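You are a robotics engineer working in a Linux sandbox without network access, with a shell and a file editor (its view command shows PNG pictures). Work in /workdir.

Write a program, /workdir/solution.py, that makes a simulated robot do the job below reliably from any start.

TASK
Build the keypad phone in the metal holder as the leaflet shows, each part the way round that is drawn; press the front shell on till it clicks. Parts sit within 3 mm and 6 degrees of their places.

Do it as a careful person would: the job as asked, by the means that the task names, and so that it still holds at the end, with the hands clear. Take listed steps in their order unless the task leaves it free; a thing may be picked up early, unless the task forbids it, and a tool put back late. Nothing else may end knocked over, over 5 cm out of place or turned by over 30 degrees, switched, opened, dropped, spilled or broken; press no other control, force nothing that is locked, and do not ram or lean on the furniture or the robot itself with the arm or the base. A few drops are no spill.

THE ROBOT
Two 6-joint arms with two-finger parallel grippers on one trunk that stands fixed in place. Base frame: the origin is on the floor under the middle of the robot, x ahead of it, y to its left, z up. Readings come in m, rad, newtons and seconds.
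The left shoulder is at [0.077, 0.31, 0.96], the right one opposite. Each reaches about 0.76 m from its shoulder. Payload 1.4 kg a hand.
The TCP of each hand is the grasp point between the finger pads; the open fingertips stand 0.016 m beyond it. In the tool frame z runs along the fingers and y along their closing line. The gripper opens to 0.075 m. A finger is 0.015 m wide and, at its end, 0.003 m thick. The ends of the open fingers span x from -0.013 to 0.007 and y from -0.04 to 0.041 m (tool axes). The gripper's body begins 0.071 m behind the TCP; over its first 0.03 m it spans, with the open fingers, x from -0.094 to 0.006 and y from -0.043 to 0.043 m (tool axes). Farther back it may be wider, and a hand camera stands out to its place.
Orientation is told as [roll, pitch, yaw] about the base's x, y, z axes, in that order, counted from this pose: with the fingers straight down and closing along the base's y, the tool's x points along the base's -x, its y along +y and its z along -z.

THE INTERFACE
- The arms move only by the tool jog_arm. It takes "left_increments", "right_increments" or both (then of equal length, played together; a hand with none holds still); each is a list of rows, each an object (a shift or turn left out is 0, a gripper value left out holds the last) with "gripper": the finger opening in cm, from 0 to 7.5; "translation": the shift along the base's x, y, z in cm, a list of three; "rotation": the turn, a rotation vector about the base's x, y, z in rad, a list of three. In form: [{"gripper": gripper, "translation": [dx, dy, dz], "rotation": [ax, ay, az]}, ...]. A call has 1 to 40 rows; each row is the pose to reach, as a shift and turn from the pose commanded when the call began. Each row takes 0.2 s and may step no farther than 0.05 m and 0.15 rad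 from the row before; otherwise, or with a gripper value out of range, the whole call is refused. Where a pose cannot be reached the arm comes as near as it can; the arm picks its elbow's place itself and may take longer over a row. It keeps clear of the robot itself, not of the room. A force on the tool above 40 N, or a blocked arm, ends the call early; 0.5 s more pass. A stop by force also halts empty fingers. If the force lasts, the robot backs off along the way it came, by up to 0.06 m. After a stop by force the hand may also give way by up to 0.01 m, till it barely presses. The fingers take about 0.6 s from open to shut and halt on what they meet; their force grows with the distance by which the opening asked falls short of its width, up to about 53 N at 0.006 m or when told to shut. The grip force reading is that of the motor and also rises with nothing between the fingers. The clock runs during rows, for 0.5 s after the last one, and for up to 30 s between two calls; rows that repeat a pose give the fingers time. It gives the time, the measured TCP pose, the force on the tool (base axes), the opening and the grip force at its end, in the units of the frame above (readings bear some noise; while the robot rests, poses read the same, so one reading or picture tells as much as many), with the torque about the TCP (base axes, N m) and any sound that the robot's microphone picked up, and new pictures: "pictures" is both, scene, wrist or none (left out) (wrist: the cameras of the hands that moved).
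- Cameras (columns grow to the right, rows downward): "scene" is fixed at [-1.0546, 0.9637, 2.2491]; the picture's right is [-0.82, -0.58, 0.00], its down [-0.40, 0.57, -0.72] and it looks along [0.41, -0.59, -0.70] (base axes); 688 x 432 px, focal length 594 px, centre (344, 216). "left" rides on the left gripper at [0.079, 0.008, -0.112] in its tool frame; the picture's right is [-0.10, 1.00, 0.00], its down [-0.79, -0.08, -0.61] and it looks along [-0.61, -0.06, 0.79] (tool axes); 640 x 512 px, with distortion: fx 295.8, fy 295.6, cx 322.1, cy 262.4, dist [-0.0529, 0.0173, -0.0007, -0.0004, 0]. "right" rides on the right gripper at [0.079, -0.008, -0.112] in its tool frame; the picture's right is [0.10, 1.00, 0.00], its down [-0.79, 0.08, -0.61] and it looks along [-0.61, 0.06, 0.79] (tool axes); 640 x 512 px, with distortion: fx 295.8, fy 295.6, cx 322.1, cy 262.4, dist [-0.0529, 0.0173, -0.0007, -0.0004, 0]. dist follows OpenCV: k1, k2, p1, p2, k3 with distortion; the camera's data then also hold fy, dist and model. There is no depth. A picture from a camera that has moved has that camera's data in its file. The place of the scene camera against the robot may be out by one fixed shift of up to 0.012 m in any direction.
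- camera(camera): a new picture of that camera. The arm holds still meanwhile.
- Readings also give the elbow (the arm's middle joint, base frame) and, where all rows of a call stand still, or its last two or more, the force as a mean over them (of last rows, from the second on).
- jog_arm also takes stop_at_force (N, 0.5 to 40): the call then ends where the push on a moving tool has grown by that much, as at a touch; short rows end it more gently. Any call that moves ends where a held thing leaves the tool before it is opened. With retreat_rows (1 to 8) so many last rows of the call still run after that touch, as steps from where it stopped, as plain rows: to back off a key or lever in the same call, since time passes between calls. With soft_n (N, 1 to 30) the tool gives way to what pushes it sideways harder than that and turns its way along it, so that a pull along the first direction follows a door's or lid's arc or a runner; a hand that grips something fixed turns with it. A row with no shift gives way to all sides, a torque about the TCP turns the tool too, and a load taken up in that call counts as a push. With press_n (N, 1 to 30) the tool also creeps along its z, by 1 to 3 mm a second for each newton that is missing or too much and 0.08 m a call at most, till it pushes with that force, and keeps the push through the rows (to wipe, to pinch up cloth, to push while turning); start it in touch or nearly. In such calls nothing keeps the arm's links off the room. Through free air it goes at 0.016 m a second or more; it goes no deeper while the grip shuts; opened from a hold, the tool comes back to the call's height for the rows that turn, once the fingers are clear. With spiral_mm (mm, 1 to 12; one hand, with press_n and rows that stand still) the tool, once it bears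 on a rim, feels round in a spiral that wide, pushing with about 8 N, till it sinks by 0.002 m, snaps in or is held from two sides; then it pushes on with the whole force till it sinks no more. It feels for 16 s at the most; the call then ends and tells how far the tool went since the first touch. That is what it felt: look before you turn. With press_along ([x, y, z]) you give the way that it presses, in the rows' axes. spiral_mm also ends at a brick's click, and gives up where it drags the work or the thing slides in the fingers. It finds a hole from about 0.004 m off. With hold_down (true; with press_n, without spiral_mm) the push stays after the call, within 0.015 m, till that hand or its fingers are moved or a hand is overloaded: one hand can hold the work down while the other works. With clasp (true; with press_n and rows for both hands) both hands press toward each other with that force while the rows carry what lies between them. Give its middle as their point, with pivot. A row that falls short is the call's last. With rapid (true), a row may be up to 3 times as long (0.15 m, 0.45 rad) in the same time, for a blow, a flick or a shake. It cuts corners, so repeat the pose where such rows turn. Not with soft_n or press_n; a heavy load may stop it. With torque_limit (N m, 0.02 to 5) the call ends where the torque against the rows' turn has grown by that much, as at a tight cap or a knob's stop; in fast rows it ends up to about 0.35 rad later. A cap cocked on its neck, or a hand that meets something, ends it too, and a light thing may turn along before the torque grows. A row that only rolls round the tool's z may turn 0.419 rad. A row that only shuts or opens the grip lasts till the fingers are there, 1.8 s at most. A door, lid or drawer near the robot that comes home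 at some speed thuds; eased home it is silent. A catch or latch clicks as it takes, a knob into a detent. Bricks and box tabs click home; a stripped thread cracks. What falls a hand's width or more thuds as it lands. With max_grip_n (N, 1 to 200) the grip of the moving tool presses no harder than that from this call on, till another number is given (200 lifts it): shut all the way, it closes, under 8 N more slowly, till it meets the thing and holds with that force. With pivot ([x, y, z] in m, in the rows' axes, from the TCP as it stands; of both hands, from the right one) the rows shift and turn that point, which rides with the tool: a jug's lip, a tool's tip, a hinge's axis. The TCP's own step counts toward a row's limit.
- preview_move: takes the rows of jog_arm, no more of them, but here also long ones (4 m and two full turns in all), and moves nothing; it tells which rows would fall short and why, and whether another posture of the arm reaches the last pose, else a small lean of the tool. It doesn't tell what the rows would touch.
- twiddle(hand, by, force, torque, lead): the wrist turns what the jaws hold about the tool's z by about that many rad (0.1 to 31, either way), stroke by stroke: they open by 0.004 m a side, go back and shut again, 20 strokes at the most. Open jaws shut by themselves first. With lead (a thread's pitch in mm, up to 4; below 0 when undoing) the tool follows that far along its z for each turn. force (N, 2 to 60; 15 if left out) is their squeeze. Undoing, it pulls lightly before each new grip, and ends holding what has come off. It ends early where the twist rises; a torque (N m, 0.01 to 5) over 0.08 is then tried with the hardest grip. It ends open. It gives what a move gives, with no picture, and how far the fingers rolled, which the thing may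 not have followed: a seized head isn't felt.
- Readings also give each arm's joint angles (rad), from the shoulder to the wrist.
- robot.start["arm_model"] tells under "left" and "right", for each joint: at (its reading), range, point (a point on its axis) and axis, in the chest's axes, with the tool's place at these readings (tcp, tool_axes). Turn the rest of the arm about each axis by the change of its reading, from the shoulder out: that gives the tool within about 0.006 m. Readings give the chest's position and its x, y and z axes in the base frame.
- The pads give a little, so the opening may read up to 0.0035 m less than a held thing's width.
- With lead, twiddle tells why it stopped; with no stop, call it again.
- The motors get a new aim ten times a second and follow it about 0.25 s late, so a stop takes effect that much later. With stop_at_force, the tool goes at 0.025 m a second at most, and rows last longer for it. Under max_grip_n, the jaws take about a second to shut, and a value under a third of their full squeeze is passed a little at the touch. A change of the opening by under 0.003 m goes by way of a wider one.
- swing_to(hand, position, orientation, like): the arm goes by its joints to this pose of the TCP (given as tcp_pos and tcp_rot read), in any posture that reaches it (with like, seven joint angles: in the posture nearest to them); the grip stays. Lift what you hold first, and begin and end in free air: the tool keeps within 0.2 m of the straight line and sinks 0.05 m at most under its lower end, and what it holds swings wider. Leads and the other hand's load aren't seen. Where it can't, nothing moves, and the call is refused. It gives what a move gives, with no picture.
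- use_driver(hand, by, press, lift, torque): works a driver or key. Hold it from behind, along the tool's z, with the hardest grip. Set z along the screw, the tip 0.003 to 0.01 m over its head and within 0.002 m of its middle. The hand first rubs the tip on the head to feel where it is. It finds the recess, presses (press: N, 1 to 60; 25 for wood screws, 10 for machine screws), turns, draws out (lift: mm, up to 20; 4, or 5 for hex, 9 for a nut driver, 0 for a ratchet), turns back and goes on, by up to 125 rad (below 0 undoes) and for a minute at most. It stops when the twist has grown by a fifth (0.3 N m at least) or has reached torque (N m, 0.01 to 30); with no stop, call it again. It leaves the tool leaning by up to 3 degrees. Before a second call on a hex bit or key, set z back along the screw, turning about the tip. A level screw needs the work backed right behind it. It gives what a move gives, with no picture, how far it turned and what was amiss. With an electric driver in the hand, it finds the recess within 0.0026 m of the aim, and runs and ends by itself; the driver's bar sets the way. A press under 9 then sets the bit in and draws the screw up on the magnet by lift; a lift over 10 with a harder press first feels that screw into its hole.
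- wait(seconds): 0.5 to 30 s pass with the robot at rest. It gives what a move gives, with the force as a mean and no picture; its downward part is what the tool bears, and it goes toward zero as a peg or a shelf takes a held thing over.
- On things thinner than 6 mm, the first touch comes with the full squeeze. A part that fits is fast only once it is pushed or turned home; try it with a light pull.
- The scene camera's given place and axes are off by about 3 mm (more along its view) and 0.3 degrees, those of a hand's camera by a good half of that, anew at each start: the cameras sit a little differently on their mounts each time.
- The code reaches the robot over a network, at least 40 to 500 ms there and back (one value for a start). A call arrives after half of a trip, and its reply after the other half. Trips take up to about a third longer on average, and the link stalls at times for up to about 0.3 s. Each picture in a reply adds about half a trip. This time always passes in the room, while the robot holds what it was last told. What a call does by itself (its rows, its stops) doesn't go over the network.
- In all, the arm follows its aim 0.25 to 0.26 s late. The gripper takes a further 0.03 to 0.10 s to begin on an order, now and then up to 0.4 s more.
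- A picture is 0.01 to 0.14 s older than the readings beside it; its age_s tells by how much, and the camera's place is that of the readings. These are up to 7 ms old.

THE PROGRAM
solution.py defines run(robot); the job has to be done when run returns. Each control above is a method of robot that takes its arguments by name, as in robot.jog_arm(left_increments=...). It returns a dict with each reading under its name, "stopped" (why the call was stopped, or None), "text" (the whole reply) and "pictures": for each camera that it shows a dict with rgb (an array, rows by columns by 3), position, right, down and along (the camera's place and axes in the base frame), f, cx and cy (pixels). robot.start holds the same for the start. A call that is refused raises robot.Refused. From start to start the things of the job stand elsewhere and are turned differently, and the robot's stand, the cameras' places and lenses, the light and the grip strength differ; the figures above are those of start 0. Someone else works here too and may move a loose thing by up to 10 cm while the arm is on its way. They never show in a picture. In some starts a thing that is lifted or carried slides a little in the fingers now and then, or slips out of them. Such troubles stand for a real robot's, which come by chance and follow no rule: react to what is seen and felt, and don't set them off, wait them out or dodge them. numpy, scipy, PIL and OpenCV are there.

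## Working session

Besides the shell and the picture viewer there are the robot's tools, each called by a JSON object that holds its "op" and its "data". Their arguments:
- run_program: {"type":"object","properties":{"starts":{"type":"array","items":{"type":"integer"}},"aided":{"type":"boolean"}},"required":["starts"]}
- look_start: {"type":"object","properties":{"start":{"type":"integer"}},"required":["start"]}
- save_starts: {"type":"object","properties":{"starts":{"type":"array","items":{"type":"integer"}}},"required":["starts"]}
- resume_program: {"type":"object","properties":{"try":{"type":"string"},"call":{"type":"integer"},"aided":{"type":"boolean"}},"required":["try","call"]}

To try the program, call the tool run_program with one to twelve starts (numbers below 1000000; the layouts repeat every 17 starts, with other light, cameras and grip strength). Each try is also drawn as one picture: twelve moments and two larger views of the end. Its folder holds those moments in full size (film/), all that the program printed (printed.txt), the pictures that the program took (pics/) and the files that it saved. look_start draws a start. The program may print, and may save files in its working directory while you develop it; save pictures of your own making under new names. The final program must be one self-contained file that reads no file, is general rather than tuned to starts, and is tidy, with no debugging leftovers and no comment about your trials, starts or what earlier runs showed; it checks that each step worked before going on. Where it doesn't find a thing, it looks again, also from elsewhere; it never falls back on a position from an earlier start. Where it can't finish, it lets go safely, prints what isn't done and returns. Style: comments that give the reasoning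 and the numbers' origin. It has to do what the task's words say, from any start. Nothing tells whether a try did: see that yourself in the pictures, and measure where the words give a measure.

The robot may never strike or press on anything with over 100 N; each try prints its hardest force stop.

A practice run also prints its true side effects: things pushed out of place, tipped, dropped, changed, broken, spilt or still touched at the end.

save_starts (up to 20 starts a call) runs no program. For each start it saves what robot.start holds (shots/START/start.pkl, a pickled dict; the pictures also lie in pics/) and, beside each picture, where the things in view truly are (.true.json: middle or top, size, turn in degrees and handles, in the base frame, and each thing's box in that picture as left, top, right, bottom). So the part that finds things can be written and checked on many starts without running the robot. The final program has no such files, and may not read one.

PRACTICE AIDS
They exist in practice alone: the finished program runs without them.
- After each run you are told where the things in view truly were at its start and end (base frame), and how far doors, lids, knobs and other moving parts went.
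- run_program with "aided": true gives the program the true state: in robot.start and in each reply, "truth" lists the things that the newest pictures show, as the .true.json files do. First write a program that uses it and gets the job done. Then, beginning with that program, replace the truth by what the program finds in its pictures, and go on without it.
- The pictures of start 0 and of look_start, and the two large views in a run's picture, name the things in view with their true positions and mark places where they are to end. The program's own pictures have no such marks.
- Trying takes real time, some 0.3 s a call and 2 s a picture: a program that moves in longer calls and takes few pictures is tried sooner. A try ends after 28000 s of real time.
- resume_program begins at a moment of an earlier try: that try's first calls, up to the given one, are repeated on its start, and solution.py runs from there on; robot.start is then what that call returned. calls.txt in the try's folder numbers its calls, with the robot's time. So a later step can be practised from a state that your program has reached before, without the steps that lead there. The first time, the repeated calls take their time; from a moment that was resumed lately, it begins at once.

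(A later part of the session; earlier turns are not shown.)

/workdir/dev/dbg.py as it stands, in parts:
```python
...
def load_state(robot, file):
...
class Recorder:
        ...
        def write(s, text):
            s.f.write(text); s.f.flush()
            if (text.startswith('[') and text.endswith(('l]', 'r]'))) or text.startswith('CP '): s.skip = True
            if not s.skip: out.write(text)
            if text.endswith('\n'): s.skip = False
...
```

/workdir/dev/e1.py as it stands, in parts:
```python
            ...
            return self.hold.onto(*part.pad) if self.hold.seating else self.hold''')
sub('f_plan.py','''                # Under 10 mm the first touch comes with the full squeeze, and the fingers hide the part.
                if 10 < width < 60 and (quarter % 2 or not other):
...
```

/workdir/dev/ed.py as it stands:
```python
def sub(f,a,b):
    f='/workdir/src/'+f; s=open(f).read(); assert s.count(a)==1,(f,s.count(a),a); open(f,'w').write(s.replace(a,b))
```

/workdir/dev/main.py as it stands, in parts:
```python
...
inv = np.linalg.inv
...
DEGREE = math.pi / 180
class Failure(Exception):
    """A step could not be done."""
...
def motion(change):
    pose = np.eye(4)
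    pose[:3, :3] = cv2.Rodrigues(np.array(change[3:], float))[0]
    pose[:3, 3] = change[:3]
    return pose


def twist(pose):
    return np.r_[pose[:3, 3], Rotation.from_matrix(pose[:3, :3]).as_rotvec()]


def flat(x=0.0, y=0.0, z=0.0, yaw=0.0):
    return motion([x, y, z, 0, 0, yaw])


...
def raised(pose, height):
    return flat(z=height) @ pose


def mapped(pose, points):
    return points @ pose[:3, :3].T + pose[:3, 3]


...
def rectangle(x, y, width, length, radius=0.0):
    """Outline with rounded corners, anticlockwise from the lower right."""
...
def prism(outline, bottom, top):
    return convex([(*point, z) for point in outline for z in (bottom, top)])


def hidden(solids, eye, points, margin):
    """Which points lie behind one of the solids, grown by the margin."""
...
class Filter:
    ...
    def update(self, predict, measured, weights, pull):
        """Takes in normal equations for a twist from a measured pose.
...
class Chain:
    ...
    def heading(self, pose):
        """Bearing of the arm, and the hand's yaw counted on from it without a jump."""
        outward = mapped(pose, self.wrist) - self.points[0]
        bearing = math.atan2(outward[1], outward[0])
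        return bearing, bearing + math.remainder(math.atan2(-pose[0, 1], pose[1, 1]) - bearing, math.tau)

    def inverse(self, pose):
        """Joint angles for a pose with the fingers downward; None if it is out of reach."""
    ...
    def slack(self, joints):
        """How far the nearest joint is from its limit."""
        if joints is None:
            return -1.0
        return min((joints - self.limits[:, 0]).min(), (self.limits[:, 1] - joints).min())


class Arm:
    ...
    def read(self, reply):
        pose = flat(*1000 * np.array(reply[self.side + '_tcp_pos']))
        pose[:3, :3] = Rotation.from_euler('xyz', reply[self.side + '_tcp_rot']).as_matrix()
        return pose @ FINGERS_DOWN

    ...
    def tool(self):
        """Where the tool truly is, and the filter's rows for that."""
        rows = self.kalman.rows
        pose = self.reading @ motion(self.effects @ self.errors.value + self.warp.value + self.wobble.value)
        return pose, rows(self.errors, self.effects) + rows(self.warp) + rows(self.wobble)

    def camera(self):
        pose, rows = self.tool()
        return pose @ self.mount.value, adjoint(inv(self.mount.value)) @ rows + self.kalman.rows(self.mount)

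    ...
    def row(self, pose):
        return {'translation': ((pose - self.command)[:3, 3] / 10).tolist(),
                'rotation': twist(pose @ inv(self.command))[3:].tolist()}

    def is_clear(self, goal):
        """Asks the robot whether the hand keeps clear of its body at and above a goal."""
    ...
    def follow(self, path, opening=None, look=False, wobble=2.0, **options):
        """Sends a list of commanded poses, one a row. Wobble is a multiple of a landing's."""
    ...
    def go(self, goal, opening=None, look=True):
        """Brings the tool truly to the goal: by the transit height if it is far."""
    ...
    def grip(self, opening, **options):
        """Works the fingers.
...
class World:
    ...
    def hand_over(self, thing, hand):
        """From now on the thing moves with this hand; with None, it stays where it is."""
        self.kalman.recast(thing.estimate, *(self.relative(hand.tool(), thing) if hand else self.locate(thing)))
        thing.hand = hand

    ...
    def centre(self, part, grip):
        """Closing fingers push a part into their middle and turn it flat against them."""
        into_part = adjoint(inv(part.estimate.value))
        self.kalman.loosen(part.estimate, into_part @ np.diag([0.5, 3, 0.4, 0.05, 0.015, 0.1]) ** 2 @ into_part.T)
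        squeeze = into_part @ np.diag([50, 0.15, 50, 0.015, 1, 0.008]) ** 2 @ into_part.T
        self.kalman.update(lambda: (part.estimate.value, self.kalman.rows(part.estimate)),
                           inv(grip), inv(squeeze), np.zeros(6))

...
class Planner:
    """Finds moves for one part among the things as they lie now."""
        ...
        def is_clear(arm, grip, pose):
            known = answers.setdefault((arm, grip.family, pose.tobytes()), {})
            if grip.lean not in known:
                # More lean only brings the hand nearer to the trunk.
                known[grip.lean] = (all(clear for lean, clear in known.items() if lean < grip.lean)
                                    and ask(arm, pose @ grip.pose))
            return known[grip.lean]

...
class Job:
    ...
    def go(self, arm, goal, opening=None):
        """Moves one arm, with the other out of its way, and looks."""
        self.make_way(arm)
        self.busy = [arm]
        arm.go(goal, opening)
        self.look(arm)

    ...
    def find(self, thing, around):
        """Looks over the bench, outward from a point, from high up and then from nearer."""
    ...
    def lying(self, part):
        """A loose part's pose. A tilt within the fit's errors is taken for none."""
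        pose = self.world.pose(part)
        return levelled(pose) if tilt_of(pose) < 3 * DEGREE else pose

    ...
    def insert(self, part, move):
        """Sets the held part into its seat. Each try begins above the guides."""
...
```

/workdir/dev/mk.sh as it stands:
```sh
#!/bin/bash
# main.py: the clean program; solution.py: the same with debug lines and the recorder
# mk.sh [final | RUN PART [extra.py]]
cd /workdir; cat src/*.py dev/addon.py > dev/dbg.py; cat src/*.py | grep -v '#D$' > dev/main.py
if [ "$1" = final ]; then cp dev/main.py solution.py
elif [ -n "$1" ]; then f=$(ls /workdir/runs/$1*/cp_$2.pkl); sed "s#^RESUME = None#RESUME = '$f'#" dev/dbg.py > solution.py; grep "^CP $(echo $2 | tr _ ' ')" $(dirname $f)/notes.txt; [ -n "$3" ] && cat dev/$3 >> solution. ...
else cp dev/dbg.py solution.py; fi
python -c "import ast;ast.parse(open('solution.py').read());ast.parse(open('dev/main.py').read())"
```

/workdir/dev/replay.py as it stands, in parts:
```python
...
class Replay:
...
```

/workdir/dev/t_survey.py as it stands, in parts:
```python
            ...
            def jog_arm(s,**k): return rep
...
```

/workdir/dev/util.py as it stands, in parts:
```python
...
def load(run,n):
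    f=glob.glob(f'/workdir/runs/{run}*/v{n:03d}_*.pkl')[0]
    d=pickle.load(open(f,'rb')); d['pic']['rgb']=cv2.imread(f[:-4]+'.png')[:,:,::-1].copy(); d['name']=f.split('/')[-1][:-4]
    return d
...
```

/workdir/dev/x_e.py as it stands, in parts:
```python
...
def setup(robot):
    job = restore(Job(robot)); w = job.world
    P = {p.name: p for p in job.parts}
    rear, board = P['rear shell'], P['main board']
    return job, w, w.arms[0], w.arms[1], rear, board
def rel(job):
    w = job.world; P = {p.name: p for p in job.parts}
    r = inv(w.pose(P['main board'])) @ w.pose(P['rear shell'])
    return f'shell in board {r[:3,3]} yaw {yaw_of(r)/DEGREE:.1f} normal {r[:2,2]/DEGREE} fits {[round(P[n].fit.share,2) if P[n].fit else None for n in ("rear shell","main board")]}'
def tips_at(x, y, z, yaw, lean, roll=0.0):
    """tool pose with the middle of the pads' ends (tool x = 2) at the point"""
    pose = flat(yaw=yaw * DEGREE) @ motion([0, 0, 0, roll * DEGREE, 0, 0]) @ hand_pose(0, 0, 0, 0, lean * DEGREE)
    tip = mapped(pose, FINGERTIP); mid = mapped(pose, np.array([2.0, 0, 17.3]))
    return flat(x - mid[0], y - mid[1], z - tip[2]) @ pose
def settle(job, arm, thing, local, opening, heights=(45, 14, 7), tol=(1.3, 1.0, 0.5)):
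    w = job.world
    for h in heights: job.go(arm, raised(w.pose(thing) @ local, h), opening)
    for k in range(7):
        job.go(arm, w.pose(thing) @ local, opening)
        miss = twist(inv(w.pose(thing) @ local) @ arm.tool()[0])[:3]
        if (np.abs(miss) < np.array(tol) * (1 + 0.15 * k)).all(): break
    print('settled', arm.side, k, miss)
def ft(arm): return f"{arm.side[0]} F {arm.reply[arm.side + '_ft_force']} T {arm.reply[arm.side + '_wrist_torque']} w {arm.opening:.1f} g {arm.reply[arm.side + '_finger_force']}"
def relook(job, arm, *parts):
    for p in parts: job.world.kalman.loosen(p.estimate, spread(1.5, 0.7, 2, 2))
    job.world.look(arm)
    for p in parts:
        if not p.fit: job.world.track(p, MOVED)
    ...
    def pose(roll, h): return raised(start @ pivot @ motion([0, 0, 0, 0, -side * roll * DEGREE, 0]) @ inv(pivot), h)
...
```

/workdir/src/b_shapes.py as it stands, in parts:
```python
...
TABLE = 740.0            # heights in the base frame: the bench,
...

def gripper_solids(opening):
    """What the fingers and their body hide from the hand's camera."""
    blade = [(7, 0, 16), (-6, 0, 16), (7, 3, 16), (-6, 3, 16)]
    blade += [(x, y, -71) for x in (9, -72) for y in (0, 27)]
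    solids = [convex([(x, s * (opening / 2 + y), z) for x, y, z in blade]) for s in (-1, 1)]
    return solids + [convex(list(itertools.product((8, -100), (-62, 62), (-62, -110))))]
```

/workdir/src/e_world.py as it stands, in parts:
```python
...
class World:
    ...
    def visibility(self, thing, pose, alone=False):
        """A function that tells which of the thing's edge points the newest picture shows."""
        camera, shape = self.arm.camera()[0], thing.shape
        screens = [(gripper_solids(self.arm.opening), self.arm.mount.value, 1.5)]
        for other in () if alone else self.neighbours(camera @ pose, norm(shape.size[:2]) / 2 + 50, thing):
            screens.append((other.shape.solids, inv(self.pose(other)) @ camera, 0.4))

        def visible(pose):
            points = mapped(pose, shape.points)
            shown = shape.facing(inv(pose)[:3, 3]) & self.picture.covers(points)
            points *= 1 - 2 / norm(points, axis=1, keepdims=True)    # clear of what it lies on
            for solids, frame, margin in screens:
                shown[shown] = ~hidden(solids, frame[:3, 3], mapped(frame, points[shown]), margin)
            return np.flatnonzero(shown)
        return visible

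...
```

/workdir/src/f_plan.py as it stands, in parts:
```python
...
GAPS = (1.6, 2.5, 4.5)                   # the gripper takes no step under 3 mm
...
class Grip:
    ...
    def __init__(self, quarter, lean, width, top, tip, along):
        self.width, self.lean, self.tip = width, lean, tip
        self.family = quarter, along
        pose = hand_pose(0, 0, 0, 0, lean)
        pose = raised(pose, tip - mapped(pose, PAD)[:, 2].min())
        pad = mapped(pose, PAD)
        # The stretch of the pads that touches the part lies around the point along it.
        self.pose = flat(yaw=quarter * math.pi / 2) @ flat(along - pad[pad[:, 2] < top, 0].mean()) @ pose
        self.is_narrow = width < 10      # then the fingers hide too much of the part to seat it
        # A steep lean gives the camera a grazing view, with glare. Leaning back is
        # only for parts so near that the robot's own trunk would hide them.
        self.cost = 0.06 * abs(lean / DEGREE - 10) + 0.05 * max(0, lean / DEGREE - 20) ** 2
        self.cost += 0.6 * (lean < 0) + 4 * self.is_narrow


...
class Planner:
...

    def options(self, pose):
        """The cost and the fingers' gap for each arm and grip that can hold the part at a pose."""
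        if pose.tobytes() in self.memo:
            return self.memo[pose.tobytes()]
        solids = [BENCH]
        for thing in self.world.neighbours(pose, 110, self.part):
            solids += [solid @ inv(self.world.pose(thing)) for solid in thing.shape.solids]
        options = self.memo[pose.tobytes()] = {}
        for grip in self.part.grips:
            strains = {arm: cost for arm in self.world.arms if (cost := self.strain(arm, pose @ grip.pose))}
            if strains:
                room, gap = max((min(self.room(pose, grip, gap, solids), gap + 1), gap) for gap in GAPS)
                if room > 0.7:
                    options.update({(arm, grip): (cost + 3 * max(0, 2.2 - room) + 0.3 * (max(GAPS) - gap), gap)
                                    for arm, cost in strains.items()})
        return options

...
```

View /tmp/a.png

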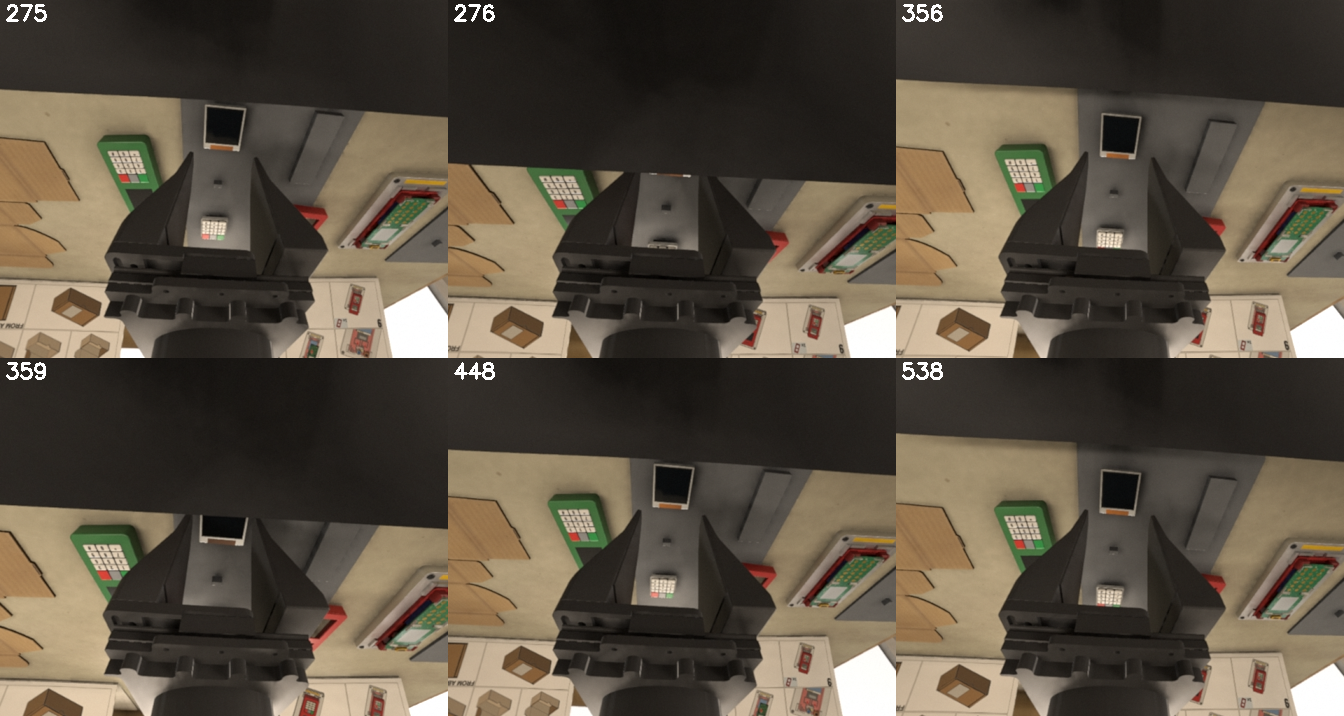

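```bash
cd /workdir/dev; cat old.py | head -60; cat pics.py; sed -n 1,30p t_plan.py
```

```text
"""at(run, cp, n): replays with the run's own code up to the look of call n and gives (module, job)"""
import sys,io,contextlib,importlib.util; from replay import *
def at(run,cp,n):
    r=Replay(run); spec=importlib.util.spec_from_file_location('own',r.d+'/solution.py'); m=importlib.util.module_from_spec(spec); spec.loader.exec_module(m)
    job=m.load_state(r,f'{r.d}/cp_{cp}.pkl') if cp else m.Job(r); o=m.Job.look
    def look(s,arm):
        o(s,arm)
        if r.n>=n: raise End('done')
    m.Job.look=look; m.LIMIT=99; m.restore=lambda j:job; m.Job.withdraw=lambda s:None
    try:
        with contextlib.redirect_stdout(io.StringIO()): m._run(r)
    except End as e: print(e, r.n)
    m.Job.look=o
    return m,job
"""pics.py RUN n1,n2 [x0,y0,x1,y1 scale cols]"""
from replay import *
r=Replay(sys.argv[1]); ims=[]; box=list(map(int,sys.argv[3].split(','))) if len(sys.argv)>3 else [0,0,640,512]; k=float(sys.argv[4]) if len(sys.argv)>4 else 1
for n in map(int,sys.argv[2].split(',')):
    for h in('left','right','scene'):
        if (n,h) in r.files:
            im=cv2.imread(r.files[n,h])[box[1]:box[3],box[0]:box[2],::-1]; im=cv2.resize(im,None,fx=k,fy=k,interpolation=cv2.INTER_CUBIC); cv2.putText(im,str(n),(5,20),0,.7,(255,255,255),2); ims.append(im)
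save('/tmp/a.png',tile(ims,int(sys.argv[5]) if len(sys.argv)>5 else 3))
"""t_plan.py [layouts]: the moves that the planner would choose, from true poses"""
import sys,os; from replay import *; import dbg; from dbg import *
class R:
    class Refused(Exception): pass
def things(k):
    T={}
    for f in glob.glob(f'/workdir/shots/{k}/pics/*.true.json'):
        for t in json.load(open(f))['things']: T[NAMES.get(t['name'],t['name'])]=t
    return T
def setup(k):
    r=R(); r.start=pickle.load(open(f'/workdir/shots/{k}/start.pkl','rb')); r.n=0; job=Job(r); w=job.world; T=things(k)
    def put(t,p): t.estimate.value=p; t.known=True
    def pose(n,z): t=T[n]; return flat(1000*t['centre'][0],1000*t['centre'][1],z,(t['yaw']-(0))*DEGREE)
    m=T['mended phone']['centre'] if 'mended phone' in T else None
    b=T['brown mailer left inner wall']['centre'] if m is None else None
    put(job.holder,flat(1000*m[0]+50,1000*m[1]+340,PLATE,-math.pi/2) if m else flat(1000*b[0]+50,1000*b[1]+461,PLATE,-math.pi/2))
    P={p.name:p for p in job.parts}
    for mat,n in zip(job.mats,('torch','keypad')):
        put(mat,pose(n,STAND)@flat(yaw=-math.pi/2*(n=='torch'))@inv(P[n].home[1]))
    for p in job.parts:
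        turn={'battery':2,'display':2,'torch':1,'loudspeaker':1}.get(p.name,0)
        put(p,pose(p.name,MAT if p is job.front else 1000*T[p.name]['centre'][2]-6) if p in(job.rear,job.front) else w.pose(p.home[0])@p.home[1]@flat(yaw=turn*math.pi/2))
    def is_clear(arm,goal):
        return CLEAR(arm,goal)

    return job
CLEAR=lambda arm,goal:True
if __name__=='__main__':
  for k in map(int,sys.argv[1:]) if sys.argv[1:] else range(17):
    job=setup(k); w=job.world; out=[]
```

```bash
cd /workdir/dev; cat > t_bar.py <<'E'
from replay import *; import dbg; from dbg import *
from scipy.optimize import least_squares
rays=[]
for run in ('040_start132','040_start119','040_start120','040_start106','038_start48'):
    r=Replay(run); f=open(r.d+'/col.pkl','rb')
    while True:
        try: c=pickle.load(f)
        except EOFError: break
        cam=c['cam']
        if cam[0,3]>210 or (c['n'],c['side']) not in r.files: continue
        im=cv2.imread(r.files[c['n'],c['side']]).astype(float); g=cv2.GaussianBlur(im.mean(2),(0,0),1)
        d=c['data']; K=np.array([[d['f'],0,d['cx']],[0,d['fy'],d['cy']],[0,0,1]])
        for u in (40,80,120,520,560,600):
            col=g[:,u]
            if col[2:8].max()>50: continue
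            k=np.argmax(col>75)
            if k<12 or col[k+4]<90 or col[:k-4].max()>60: continue
            p=cv2.undistortPoints(np.array([[[u,k]]],float),K,np.array(d['dist']))[0,0]
            rays.append(np.r_[cam[:3,3],cam[:3,:3]@np.r_[p,1],c['n'],int(run[9:])])
rays=np.array(rays); print(len(rays))
def res(p):
    o,w=rays[:,:3],rays[:,3:6]
    return ((p[0]-o[:,0])*w[:,2]-(p[1]-o[:,2])*w[:,0])/np.hypot(w[:,0],w[:,2])
s=least_squares(res,[150,830],loss='cauchy',f_scale=1.5); e=res(s.x); print(s.x,np.mean(np.abs(e)<3),np.median(np.abs(e)))
ok=np.abs(e)<3; t=(s.x[1]-rays[:,2])/rays[:,5]; y=rays[:,1]+t*rays[:,4]
print('y',y[ok].min(),y[ok].max(),'cam x',rays[ok,0].min(),rays[ok,0].max(),'z',rays[ok,2].min(),rays[ok,2].max())
for run in np.unique(rays[:,7]): m=ok&(rays[:,7]==run); print(run,m.sum(),(rays[:,7]==run).sum(),e[m].mean().round(2) if m.any() else '')
E
python t_bar.py
```

```text
105
[159.71 858.22] 0.9619047619047619 0.1331487196939783
y -286.23248519294884 -108.10849651277132 cam x 131.455452519746 148.09224927137282 z 884.8286536134575 997.6671937526048
132.0 101 105 -0.02
```

```bash
cd /workdir/dev; sed -n 22,100p ../runs/040_start120/notes.txt | cut -d'|' -f1 | cut -c1-150 | grep -v " go "
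```

```text
CP rear shell call 21
[26 79s r] PLAN rear shell left lean 15 tip 0.6 width 52.0 gaps (4.5, 4.5) to holder 78 yaw 13 cost 1.5 
[29 92s l] hover [0.14 2.33 9.19] 
[30 96s l] hover [0.22 0.24 6.85] 
[31 99s l] down [0.43 0.48 0.62] 
[32 103s l] down [0.25 0.85 0.99] 
[33 107s l] down [0.25 0.1  0.23] 
[35 110s l] crept [0.12 0.16 2.54] 
[38 116s l] down [0.32 1.2  2.12] 
Trying again: the left arm cannot reach.
[43 118s l] PLAN rear shell left lean 25 tip 0.6 width 52.0 gaps (4.5, 4.5) to holder 78 yaw 13 cost 4.1 
[46 134s l] hover [ 0.02  0.55 19.13] 
[47 137s l] down [0.41 0.44 1.61] 
[48 140s l] down [0.45 0.4  0.45] 
[50 144s l] crept [0.05 0.13 0.35] 
[50 144s l] shut 51.5 52.0 13.3 
[51 145s l] lifted 51.5 [ 0.25  0.1   0.4  -0.    0.    0.  ] [-0.15 -0.15  0.11 -0.    0.   -0.  ] 
[52 154s l] at [-3.05  2.25 14.01] 3.88 [0.17 0.26 0.24] [-0.2, 0.5, -0.2] 
[53 158s l] at [-0.71 -0.55  1.97] 1.05 [0.15 0.23 0.21] [0.5, -0.1, 0.2] 
[54 161s l] TOUCH [ 0.23  0.54  0.21 -0.1 ] [0.8, 1.3, 3.2] 
[54 161s l] at [-0.35 -0.73  0.18] 0.9 [0.14 0.18 0.12] [0.8, 1.3, 3.2] 
[74 177s l] PLAN rear shell left lean 10 tip 0.6 width 52.0 gaps (4.5, 4.5) to holder 66 yaw -103 cost 1.1 
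[77 196s l] hover [0.7  0.47 8.07] 
[78 199s l] down [0.24 0.08 0.02] 
[80 202s l] crept [0.31 0.6  0.3 ] 
[80 202s l] shut 51.5 52.0 11.0 
[81 204s l] lifted 51.5 [-0.63 -0.03 -0.05 -0.    0.01  0.  ] [-0.08  0.06 -0.46 -0.01  0.01  0.  ] 
[82 208s l] at [-1.48 -0.51 13.68] 1.82 [0.16 0.21 0.27] [-3.3, 1.7, 0.8] 
[83 211s l] at [-0.38  0.89  3.82] 1.01 [0.15 0.19 0.23] [-0.2, 0.5, -0.1] 
[84 214s l] TOUCH [-0.66 -0.49 -0.65 -0.82] [-1.8, 0.9, 2.5] 
[84 214s l] at [ 0.18  0.97 -0.14] 1.03 [0.14 0.16 0.13] [-1.8, 0.9, 2.5] 
[97 229s l] PLAN rear shell right lean 25 tip 6 width 50 gaps (4.5, 4.5) to holder 0 yaw 66 cost 6.0 
[100 247s r] hover [0.01 0.31 0.06] 
[101 251s r] down [0.63 0.55 1.03] 
[102 254s r] down [0.63 0.52 0.64] 
[103 258s r] down [0.09 0.72 0.47] 
[105 261s r] crept [0.04 0.13 0.32] 
[105 261s r] shut 47.2 50 13.5 
[106 263s r] slid [ 0.5  -0.64 -6.78 -0.06 -0.03 -0.  ] 0 
[106 263s r] lifted 47.2 [-0.53 -0.65 -3.62 -0.03 -0.06  0.01] [ 0.51 -0.62 -6.96 -0.06 -0.03 -0.  ] 
Trying again: the rear shell has slid in the fingers.
[108 277s r] at [-0.11 -0.81 13.31] 0.92 [0.15 0.4  0.27] [-0.5, -1.5, 1.2] 
[109 280s r] at [-0.29  1.31  2.95] 1.42 [0.13 0.36 0.23] [0.7, 0.1, -0.3] 
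[110 283s r] TOUCH [-1.13 -0.02  0.09 -1.02] [-0.5, -1.3, 1.9] 
[110 283s r] at [0.42 1.96 0.05] 2.1 [0.13 0.27 0.12] [-0.5, -1.3, 1.9] 
[116 296s r] PLAN rear shell left lean 10 tip 0.6 width 52.0 gaps (2.5, 4.5) to holder 0 yaw 66 cost 1.3 
```

```bash
cd /workdir/dev; grep -v " go " ../runs/038_start33/notes.txt | cut -d'|' -f1 | cut -c1-150 | sed -n 12,70p
```

```text
[8 35s l] found earpiece [ 475.83 -236.83  751.99] 91.7 0.5 {'outline': np.float64(0.5555555555555556), 'mark': np.float64(0.9444444444444444)} 
[11 43s l] found front shell [ 566.86 -174.84  745.52] 92.8 0.2 {'outline': np.float64(0.9927007299270073), 'screen window': np.float64(0.84375), 'key
[15 57s r] found keypad [ 557.84 -235.06  753.92] -90.2 1.1 {'outline': np.float64(0.9431818181818182), 'keys': np.float64(0.8333333333333334), 'green
[19 66s r] MAT [  0.19 -80.15] 
CP rear shell call 19
[21 66s r] PLAN rear shell right lean 10 tip 1.4 width 52.0 gaps (4.5, 4.5) to holder 0 yaw -88 cost 4.9 
[24 81s r] hover [0.83 0.11 5.42] 
[25 84s r] down [0.05 0.03 0.4 ] 
[27 87s r] crept [0.18 0.17 0.79] 
[27 87s r] shut 51.2 52.0 11.5 
Trying again: stopped in row 11 (right hand): the held thing left the tool; the commanded pose is now the measured one.
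[35 104s r] PLAN rear shell left lean 20 tip 6 width 50 gaps (4.5, 4.5) to holder 0 yaw -88 cost 5.3 
[36 111s l] found rear shell [ 465.61 -121.31  752.41] 179.1 0.8 {'outline': np.float64(0.9098360655737705), 'rim': np.float64(0.9285714285714286), 'p
Trying again: the rear shell is not where it was.
[38 111s l] PLAN rear shell left lean 25 tip 6 width 50 gaps (4.5, 4.5) to holder 0 yaw -91 cost 6.1 
[41 126s l] hover [0.6  1.42 2.08] 
[42 129s l] down [0.08 0.47 0.06] 
[44 132s l] crept [1.16 2.48 1.48] 
[44 132s l] shut 47.3 50 13.2 
[45 139s l] slid [ 0.21  1.33 16.75  0.26 -0.03 -0.  ] 0 
Trying again: the main board has come up with the rear shell.
[53 152s l] PLAN rear shell left lean 25 tip 0.6 width 52.0 gaps (4.5, 4.5) to holder 0 yaw -91 cost 2.9 
[54 157s l] found rear shell [ 465.99 -122.88  752.38] 178.2 0.7 {'outline': np.float64(0.803921568627451), 'rim': np.float64(0.9056603773584906), 'po
[54 157s l] found main board [ 433.89 -140.06  752.23] -95.1 0.1 {'outline': np.float64(0.9), 'dots': np.float64(0.9722222222222222)} 
Trying again: the rear shell is not where it was.
[56 157s l] PLAN rear shell left lean 25 tip 6 width 50 gaps (4.5, 4.5) to holder 0 yaw -92 cost 7.5 
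[59 174s l] hover [0.65 0.9  1.41] 
[60 178s l] down [0.05 0.56 1.05] 
[61 181s l] down [0.16 0.15 0.2 ] 
[63 184s l] crept [0.2  0.34 1.11] 
[63 184s l] shut 47.0 50 13.1 
[64 191s l] unseen 
Trying again: the main board has come up with the rear shell.
[65 194s l] slid [ 0.86  2.66 15.17  0.26 -0.04 -0.01] 0 
[65 194s l] at [ 0.48  1.49 30.02] 3.61 [0.22 0.64 0.56] [-0.4, 1.0, 0.3] 
Giving up: the rear shell is jammed in the part under it, and is left rather than forced. Not done: fitting the rear shell, fitting the battery, fitti
```

```bash
cd /workdir/dev; rm -f /tmp/a.png; python pics.py 038_start33 23,36,39,54,57,58 190,110,450,320 2 3; ls -la /tmp/a.png
```

```text
-rw-r--r-- 1 agent agent 1673343 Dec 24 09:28 /tmp/a.png
```

View /tmp/a.png

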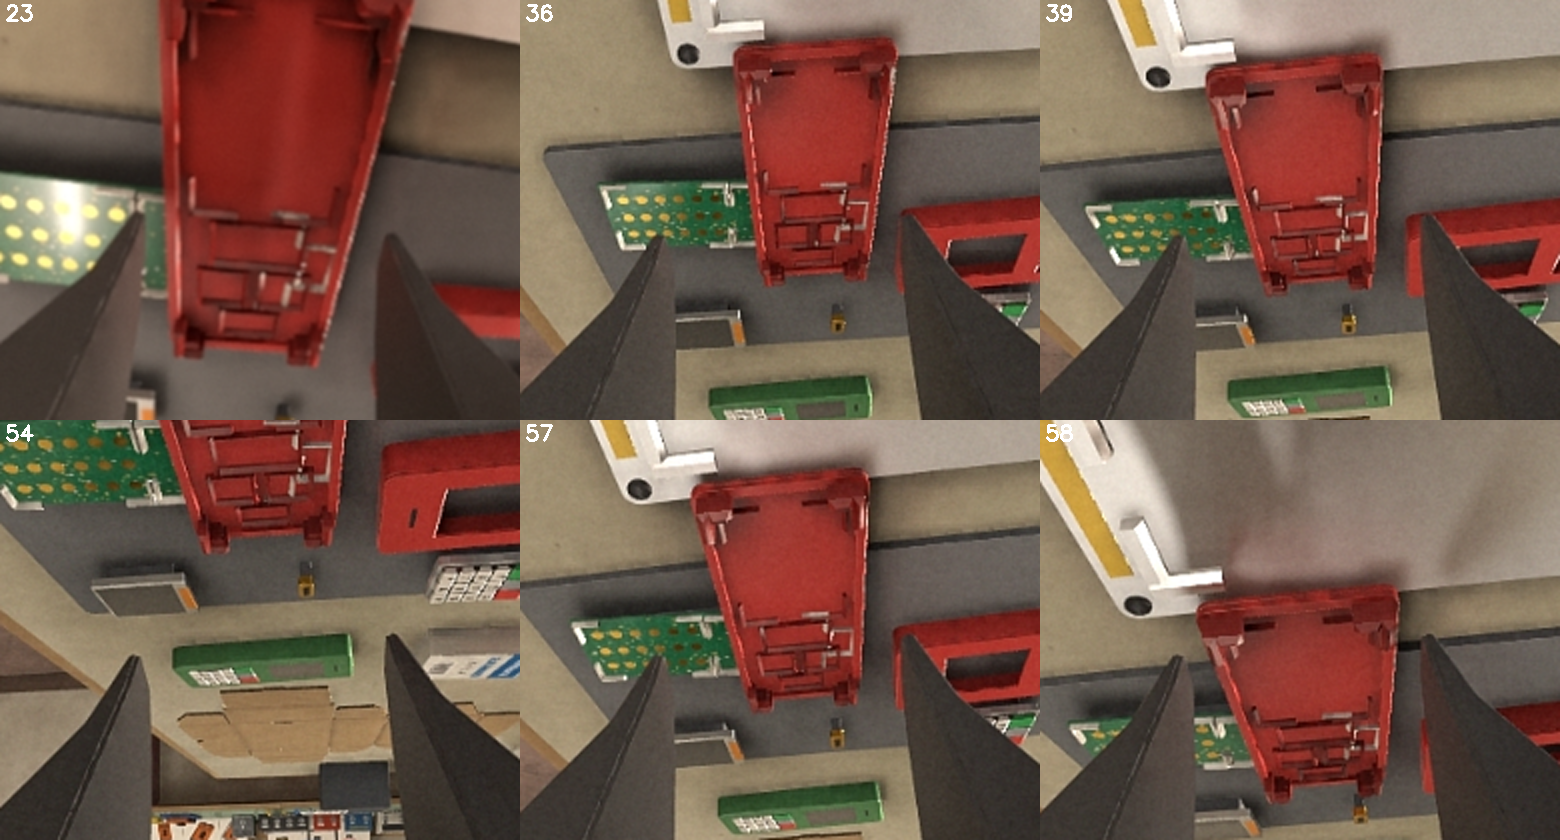

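```bash
cd /workdir/dev; python - <<'E'
from ed import sub
sub('b_shapes.py', '''def gripper_solids(opening):''', '''# The beam that carries the arms hides what lies close to it from the hand's camera.
# Its front edge was triangulated from pictures that show it.
BEAM = [prism(rectangle(80, 0, 160, 760), TABLE, 858)]


def gripper_solids(opening):''')
sub('e_world.py', '''screens = [(gripper_solids(self.arm.opening), self.arm.mount.value, 1.5)]''', '''screens = [(gripper_solids(self.arm.opening), self.arm.mount.value, 1.5), (BEAM, camera, 1.5)]''')
sub('f_plan.py', '''    def options(self, pose):''', '''    def blindness(self, arm, pose, grip):
        """The share of the part's corners that the beam would hide from the hand."""
        eye = (pose @ grip.pose @ arm.mount.value)[:3, 3]
        return hidden(BEAM, eye, mapped(pose, self.part.shape.corners), 2).mean()

    def options(self, pose):''')
sub('f_plan.py', '''                    options.update({(arm, grip): (cost + 3 * max(0, 2.2 - room) + 0.3 * (max(GAPS) - gap), gap)
                                    for arm, cost in strains.items()})''', '''                    squeeze = 3 * max(0, 2.2 - room) + 0.3 * (max(GAPS) - gap)
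                    for arm, strain in strains.items():
                        options[arm, grip] = strain + squeeze + 4 * self.blindness(arm, pose, grip), gap''')
sub('f_plan.py', "only for parts so near that the robot's own trunk would hide them.", "only for parts so near that the robot's own beam would hide them.")
E
cd ..; bash dev/mk.sh; cd dev; sed -n 30,60p t_plan.py; grep "^CP" ../runs/038_start37/notes.txt ../runs/038_start33/notes.txt; timeout 500 python t_plan.py 13 14 2>&1 | cut -c1-700
```

```text
    job=setup(k); w=job.world; out=[]
    for p in job.parts:
        s=''
        for i in range(4):
            start=w.pose(p); m=Planner(w,p).plan(start,CLEAR)
            if m is None: s+=' NONE'; break
            end=w.pose(m.base)@m.place; e=[m.arm.chain.inverse(raised(x@m.grip.pose,5))[2] for x in(start,end)]
            s+=f' {m.arm.side[0]}{round(m.grip.lean/DEGREE)}/{min(e):.2f}'+('' if m.cost<6 else f'({m.cost:.0f})'); p.estimate.value=end
            if m.seating: break
        p.estimate.value=w.pose(p.parent)@p.seats[0]; out.append(p.name[:3]+s)
    print(k,w.pose(job.holder)[:2,3].round(),' |'.join(out),flush=True)
../runs/038_start37/notes.txt:CP rear shell call 22
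../runs/038_start33/notes.txt:CP rear shell call 19
13 [355.  30.] rea l20/1.88 |bat l10/1.80 |tor l20/1.69 |lou l10/1.64 |mot l10/1.52 |rea l10/1.59 |mai r5/1.33 |ear r10/1.16 |dis r10/2.37 r10/1.33 |key r10/1.55 |fro r10/1.43
14 [355. -20.] rea r10/1.40 |bat l0/1.36 |tor l20/1.47 |lou l10/1.42 |mot l10/1.28 |rea l10/1.37 |mai r10/1.66 |ear r10/1.41 |dis r10/2.30 r10/1.56 |key r10/1.77 |fro r10/1.55 r10/1.66
```

```bash
cd /workdir/dev; cat > /tmp/t.py <<'E'
import sys; sys.path.insert(0,'/workdir/dev')
from replay import *; import dbg; from dbg import *
r=Replay('040_start132'); job=load_state(r,r.d+'/cp_display.pkl'); w=job.world
p=[p for p in job.parts if p.name=='display'][0]; pl=Planner(w,p); pose=job.lying(p)
for (arm,g),(c,gap) in pl.options(pose).items():
    yaw=round(arm.chain.heading(pose@g.pose)[1]/DEGREE)
    if abs(yaw)<20 and g.tip==1.1 and g.lean<0.3: print(arm.side,yaw,round(g.lean/DEGREE),round(c+g.cost,2),pl.blindness(arm,pose,g))
E
python /tmp/t.py
cat > x_two.py <<'E'
def both(job, rows, look=True):
    L, R = job.world.arms
    reply = job.robot.jog_arm(left_increments=[L.row(p) for p in rows[L]], right_increments=[R.row(p) for p in rows[R]], pictures='wrist')
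    for arm in (L, R):
        arm.reply, arm.command, arm.reading = reply, rows[arm][-1], arm.read(reply); arm.opening = 1000 * reply[arm.side + '_grip_width']
    if reply['stopped'] or 'out of reach' in reply['text']: print(reply['text'][:300]); raise Failure('stop')
def _run(robot):
    job, w, L, R, rear, board = setup(robot)
    job.find(board, w.pose(rear)[:3, 3]); print(rel(job))
    over = inv(w.pose(board)) @ w.pose(rear); under = inv(over)
    side = np.sign(over[0, 3])          # the side of the board on which the shell sticks out
    A, B = R, L
    local = min((tips_at(0, GRIP_Y, -3, yaw, LEAN_A) for yaw in (90, -90)), key=lambda l: abs(A.chain.heading(w.pose(board) @ l)[1]))
    print('A clear', job.is_clear(A, w.pose(board) @ local))
    settle(job, A, board, local, 50)
    A.grip(0, max_grip_n=200)
    w.hand_over(board, A); w.centre(board, local)
    A.follow([A.command] * 2, look=True, wobble=0); relook(job, A, rear); print('gripped', ft(A), rel(job))
    job.make_way = lambda arm: None
    end = -np.sign(under[1, 3])
    for lean in (25, 30, 35, 40):
        hold = tips_at(0, end * ALONG, TIP, -90 * end, lean)
        goal = w.pose(rear) @ hold
        ok = B.chain.slack(B.chain.inverse(goal)) > 0.1 and B.is_clear(goal) and B.is_clear(flat(0, -12, 0) @ goal)
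        print('B clear', lean, ok, round(B.chain.heading(goal)[1] / DEGREE))
        if ok: break
    else: return
    job.go(B, raised(flat(0, 40, 0) @ goal, 50), 61)
    settle(job, B, rear, hold, 61, heights=(30, 14, 7))
    B.grip(0, max_grip_n=200); print('B', ft(B), 'n', robot.n)
    pivot = w.pose(board) @ flat(side * 20.35, over[1, 3], 1)
    pa = inv(A.tool()[0]) @ pivot; sa, sb, ra, rb = A.command, B.command, A.reading, B.reading
    def poses(roll, ha, hb):
        return raised(sa @ pa @ motion([0, 0, 0, 0, -side * roll * DEGREE, 0]) @ inv(pa), ha), raised(sb, hb)
    for a, b in itertools.pairwise(STAGES):
        rows = [poses(*s) for s in np.linspace(a, b, 6)[1:]]
        both(job, {A: [r[0] for r in rows], B: [r[1] for r in rows]})
        e = twist(inv(ra @ pa) @ A.reading @ pa)
        print(robot.n, b, ft(A), 'edge', e[:3].round(1), (e[3:] / DEGREE).round(1), '\n    ', ft(B), (B.reading - rb)[:3, 3].round(1))
GRIP_Y, LEAN_A, ALONG, TIP = -25, 10, 38, 0.8
STAGES = [(0, 0, 0), (0, 20, 20), (8, 26, 20), (16, 32, 18), (24, 36, 16), (32, 40, 14), (40, 44, 12), (20, 30, 20)]
E
cat x_lib.py x_two.py > x_e.py; cd ..; bash dev/mk.sh 038_start37 rear_shell x_e.py
```

```text
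resumed 0.0 668.2 [-177.4  460.6  171.3]
right -2 -5 1.66 0.0
right -2 0 2.79 0.5
right -2 5 4.52 1.0
right -2 10 4.26 1.0
right -2 15 4.62 1.0
CP rear shell call 22
```

{"op": "resume_program", "data": {"try": "038_start37", "call": 22}}

```text
start 37: the program ran to its end; ended at 103 s after 12 calls; force stops 0; side effects: keypad board is still touched; picture: runs/042_start37/film.png
truly, at the start (base frame, m): rear shell middle [0.346, -0.048, 0.759], turned -3.0 degrees; small battery middle [0.315, 0.24, 0.755], turned 90.0 degrees; loudspeaker middle [0.395, 0.24, 0.755], turned 0.0 degrees; rear camera middle [0.45, 0.24, 0.755], turned -90.0 degrees; vibration motor middle [0.505, 0.24, 0.755], turned -90.0 degrees; torch module middle [0.465, 0.155, 0.755], turned 0.0 degrees; main board middle [0.33, -0.087, 0.754], turned -92.0 degrees; display module middle [0.307, -0.181, 0.754], turned 88.0 degrees; earpiece middle [0.382, -0.183, 0.754], turned -92.0 degrees; keypad middle [0.462, -0.186, 0.756], turned -92.0 degrees; front shell middle [0.485, -0.095, 0.75], turned -92.0 degrees; parts rest middle [0.405, 0.195, 0.746], turned -90.0 degrees; parts rest middle [0.408, -0.139, 0.746], turned -92.0 degrees; mended phone middle [0.355, -0.31, 0.748], turned -86.0 degrees; boxed charger middle [0.495, -0.31, 0.749], turned -95.0 degrees; brown mailer left inner wall middle [0.355, -0.431, 0.741], turned to -0.0 degrees (shut 90.0, open 0.0)
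truly, at the end (base frame, m): rear shell middle [0.348, -0.044, 0.765], turned -3.0 degrees; small battery middle [0.315, 0.24, 0.755], turned 90.0 degrees; loudspeaker middle [0.395, 0.24, 0.755], turned 0.0 degrees; rear camera middle [0.45, 0.24, 0.755], turned -90.0 degrees; vibration motor middle [0.505, 0.24, 0.755], turned -90.0 degrees; torch module middle [0.465, 0.155, 0.755], turned 0.0 degrees; main board middle [0.332, -0.083, 0.761], turned -92.0 degrees; display module middle [0.307, -0.181, 0.754], turned 88.0 degrees; earpiece middle [0.382, -0.183, 0.754], turned -92.0 degrees; keypad middle [0.462, -0.186, 0.756], turned -92.0 degrees; front shell middle [0.485, -0.095, 0.75], turned -92.0 degrees; parts rest middle [0.408, -0.139, 0.746], turned -92.0 degrees; mended phone middle [0.355, -0.31, 0.748], turned -86.0 degrees; parts rest middle [0.405, 0.195, 0.746], turned -90.0 degrees; boxed charger middle [0.495, -0.31, 0.749], turned -95.0 degrees; brown mailer left inner wall middle [0.355, -0.431, 0.741], turned to -0.0 degrees (shut 90.0, open 0.0)
truly, parts that move: brown mailer left inner wall turns from 90 (shut) to 0 (open) degrees: -0 at the start, -0 to -0 on the way, -0 at the end; brown mailer left front ear turns from 90 (shut) to 0 (open) degrees: -0 at the start, -0 to -0 on the way, -0 at the end; brown mailer left wall top turns from 90 (shut) to 0 (open) degrees: -0 at the start, -0 to -0 on the way, -0 at the end; brown mailer left outer wall turns from 90 (shut) to 0 (open) degrees: -0 at the start, -0 to -0 on the way, -0 at the end
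resumed 85.7 85.7 [-0.2 -0.2  0. ]
shell in board [-38.87  15.41   0.23] yaw 88.6 normal [-1.1   0.11] fits [None, None]
A clear True
settled right 0 [-0.11 -0.01  0.41]
gripped r F [-2.1, -2.3, 4.2] T [0.35, -0.13, 0.01] w 39.8 g 56.9 shell in board [-34.8   15.72  -0.88] yaw 88.6 normal [-2.35  0.24] fits [None, 0.41]
B clear 25 False -93
B clear 30 False -93
B clear 35 False -93
B clear 40 False -93
real seconds 25
```

```bash
cd /workdir/dev; python - <<'E'
import pickle
f=open('../runs/042_start37/log.pkl','rb')
while True:
    try: n,name,k,r,t=pickle.load(f)
    except EOFError: break
    if name=='preview_move': print(n,list(k),len(list(k.values())[0]),r['text'][:420])
E
```

```text
23 ['right_increments'] 3 every row is in reach
31 ['left_increments'] 7 left hand would fall short: row 5, 6, 7 (row 5: the arm would meet the other arm; short by 0.031 m and 0.105 rad; no clear posture reaches the last pose from here; it does with the tool turned by [-0.262, 0.035, -0.017] rad about the base axes)
32 ['left_increments'] 7 left hand would fall short: row 5, 6, 7 (row 5: the arm would meet the other arm; short by 0.021 m and 0.087 rad; no clear posture reaches the last pose from here; it does with the tool turned by [-0.209, -0.14, 0.087] rad about the base axes)
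33 ['left_increments'] 8 left hand would fall short: row 6, 7, 8 (row 6: the arm would meet the other arm; short by 0.018 m and 0.07 rad; no clear posture reaches the last pose from here; it does with the tool turned by [0.035, 0.209, -0.14] rad about the base axes)
34 ['left_increments'] 8 left hand would fall short: row 6, 7, 8 (row 6: the arm would meet the other arm; short by 0.008 m and 0.035 rad; another posture of the arm reaches the last pose)
```

```bash
cd /workdir/dev; sed -i 's/^GRIP_Y, LEAN_A, ALONG, TIP = .*/GRIP_Y, LEAN_A, ALONG, TIP = -25, 10, 54, 4/; s/for lean in (25, 30, 35, 40):/for lean in (30, 35, 40):/; s/flat(0, -12, 0) @ goal/flat(0, -4, 0) @ goal/' x_two.py; cat x_lib.py x_two.py > x_e.py; cd ..; bash dev/mk.sh 038_start37 rear_shell x_e.py
```

```text
CP rear shell call 22
```

{"op": "resume_program", "data": {"try": "038_start37", "call": 22}}

```text
start 37: the program ran to its end; ended at 107 s after 12 calls; force stops 0; side effects: keypad board is still touched; picture: runs/043_start37/film.png
truly, at the start (base frame, m): rear shell middle [0.346, -0.048, 0.759], turned -3.0 degrees; small battery middle [0.315, 0.24, 0.755], turned 90.0 degrees; loudspeaker middle [0.395, 0.24, 0.755], turned 0.0 degrees; rear camera middle [0.45, 0.24, 0.755], turned -90.0 degrees; vibration motor middle [0.505, 0.24, 0.755], turned -90.0 degrees; torch module middle [0.465, 0.155, 0.755], turned 0.0 degrees; main board middle [0.33, -0.087, 0.754], turned -92.0 degrees; display module middle [0.307, -0.181, 0.754], turned 88.0 degrees; earpiece middle [0.382, -0.183, 0.754], turned -92.0 degrees; keypad middle [0.462, -0.186, 0.756], turned -92.0 degrees; front shell middle [0.485, -0.095, 0.75], turned -92.0 degrees; parts rest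 middle [0.405, 0.195, 0.746], turned -90.0 degrees; parts rest middle [0.408, -0.139, 0.746], turned -92.0 degrees; mended phone middle [0.355, -0.31, 0.748], turned -86.0 degrees; boxed charger middle [0.495, -0.31, 0.749], turned -95.0 degrees; brown mailer left inner wall middle [0.355, -0.431, 0.741], turned to -0.0 degrees (shut 90.0, open 0.0)
truly, at the end (base frame, m): rear shell middle [0.347, -0.043, 0.763], turned -4.0 degrees; small battery middle [0.315, 0.24, 0.755], turned 90.0 degrees; loudspeaker middle [0.395, 0.24, 0.755], turned 0.0 degrees; rear camera middle [0.45, 0.24, 0.755], turned -90.0 degrees; vibration motor middle [0.505, 0.24, 0.755], turned -90.0 degrees; torch module middle [0.465, 0.155, 0.755], turned 0.0 degrees; main board middle [0.331, -0.082, 0.758], turned -92.0 degrees; display module middle [0.307, -0.181, 0.754], turned 88.0 degrees; earpiece middle [0.382, -0.183, 0.754], turned -92.0 degrees; keypad middle [0.462, -0.186, 0.756], turned -92.0 degrees; front shell middle [0.485, -0.095, 0.75], turned -92.0 degrees; parts rest middle [0.408, -0.139, 0.746], turned -92.0 degrees; mended phone middle [0.355, -0.31, 0.748], turned -86.0 degrees; parts rest middle [0.405, 0.195, 0.746], turned -90.0 degrees; boxed charger middle [0.495, -0.31, 0.749], turned -95.0 degrees; brown mailer left inner wall middle [0.355, -0.431, 0.741], turned to -0.0 degrees (shut 90.0, open 0.0)
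truly, parts that move: brown mailer left inner wall turns from 90 (shut) to 0 (open) degrees: -0 at the start, -0 to -0 on the way, -0 at the end
resumed 85.7 85.7 [-0.2 -0.2  0. ]
shell in board [-38.87  15.41   0.23] yaw 88.6 normal [-1.1   0.11] fits [None, None]
A clear True
settled right 1 [-0.71  0.61  0.1 ]
gripped r F [1.5, 0.3, 1.0] T [0.15, -0.03, 0.0] w 39.8 g 57.2 shell in board [-38.15  18.94   0.48] yaw 90.9 normal [-3.23 -1.26] fits [0.61, None]
B clear 30 False -91
B clear 35 False -91
B clear 40 False -91
real seconds 28
```

```bash
cd /workdir/dev; python - <<'E'
import pickle
f=open('../runs/043_start37/log.pkl','rb')
while True:
    try: n,name,k,r,t=pickle.load(f)
    except EOFError: break
    if name=='preview_move': print(n,list(k),len(list(k.values())[0]),r['text'][:320])
    elif n>28: print(n, r['left_tcp_pos'], r['right_tcp_pos'], r['right_tcp_rot'])
E
```

```text
23 ['right_increments'] 3 every row is in reach
29 [0.2775, 0.4336, 0.9194] [0.3037, -0.0842, 0.7681] [0.016, -0.178, -0.04]
30 [0.2775, 0.4336, 0.9194] [0.3049, -0.0803, 0.7709] [0.04, -0.176, -0.044]
31 [0.2775, 0.4335, 0.9194] [0.3049, -0.0803, 0.7709] [0.04, -0.176, -0.044]
32 ['left_increments'] 7 left hand would fall short: row 6, 7 (row 6: the arm would meet the other arm; short by 0.03 m and 0.122 rad; another posture of the arm reaches the last pose)
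33 ['left_increments'] 8 left hand would fall short: row 7, 8 (row 7: the arm would meet the other arm; short by 0.018 m and 0.07 rad; another posture of the arm reaches the last pose)
34 ['left_increments'] 8 left hand would fall short: row 7, 8 (row 7: the arm would meet the other arm; short by 0.006 m and 0.017 rad; another posture of the arm reaches the last pose)
```

```bash
cd /workdir/dev; python - <<'E'
s=open('x_two.py').read()
s=s.replace("tips_at(0, GRIP_Y, -3, yaw, LEAN_A) for yaw in (90, -90))","motion([0, 0, 0, 0, -side * ROLL_A * DEGREE, 0]) @ tips_at(0, GRIP_Y, -4, yaw, LEAN_A) for yaw in (90, -90))")
s=s.replace("B.is_clear(goal) and B.is_clear(flat(0, -4, 0) @ goal)","B.is_clear(raised(goal, -35))  or lean == 42")
s=s.replace("for lean in (30, 35, 40)","for lean in (42,)")
s=s.replace("job.go(B, raised(flat(0, 40, 0) @ goal, 50), 61)","job.go(B, raised(flat(0, 50, 0) @ goal, 30), 61); job.go(B, raised(flat(0, 32, 0) @ goal, 20), 61); job.go(B, raised(flat(0, 15, 0) @ goal, 15), 61)")
s=s.replace("heights=(30, 14, 7)","heights=(10,)")
s=s.replace("settle(job, A, board, local, 50)","settle(job, A, board, local, 50)")
s+="ROLL_A = 5\n"
open('x_two.py','w').write(s)
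E
cat x_lib.py x_two.py > x_e.py; cd ..; bash dev/mk.sh 038_start37 rear_shell x_e.py
```

```text
CP rear shell call 22
```

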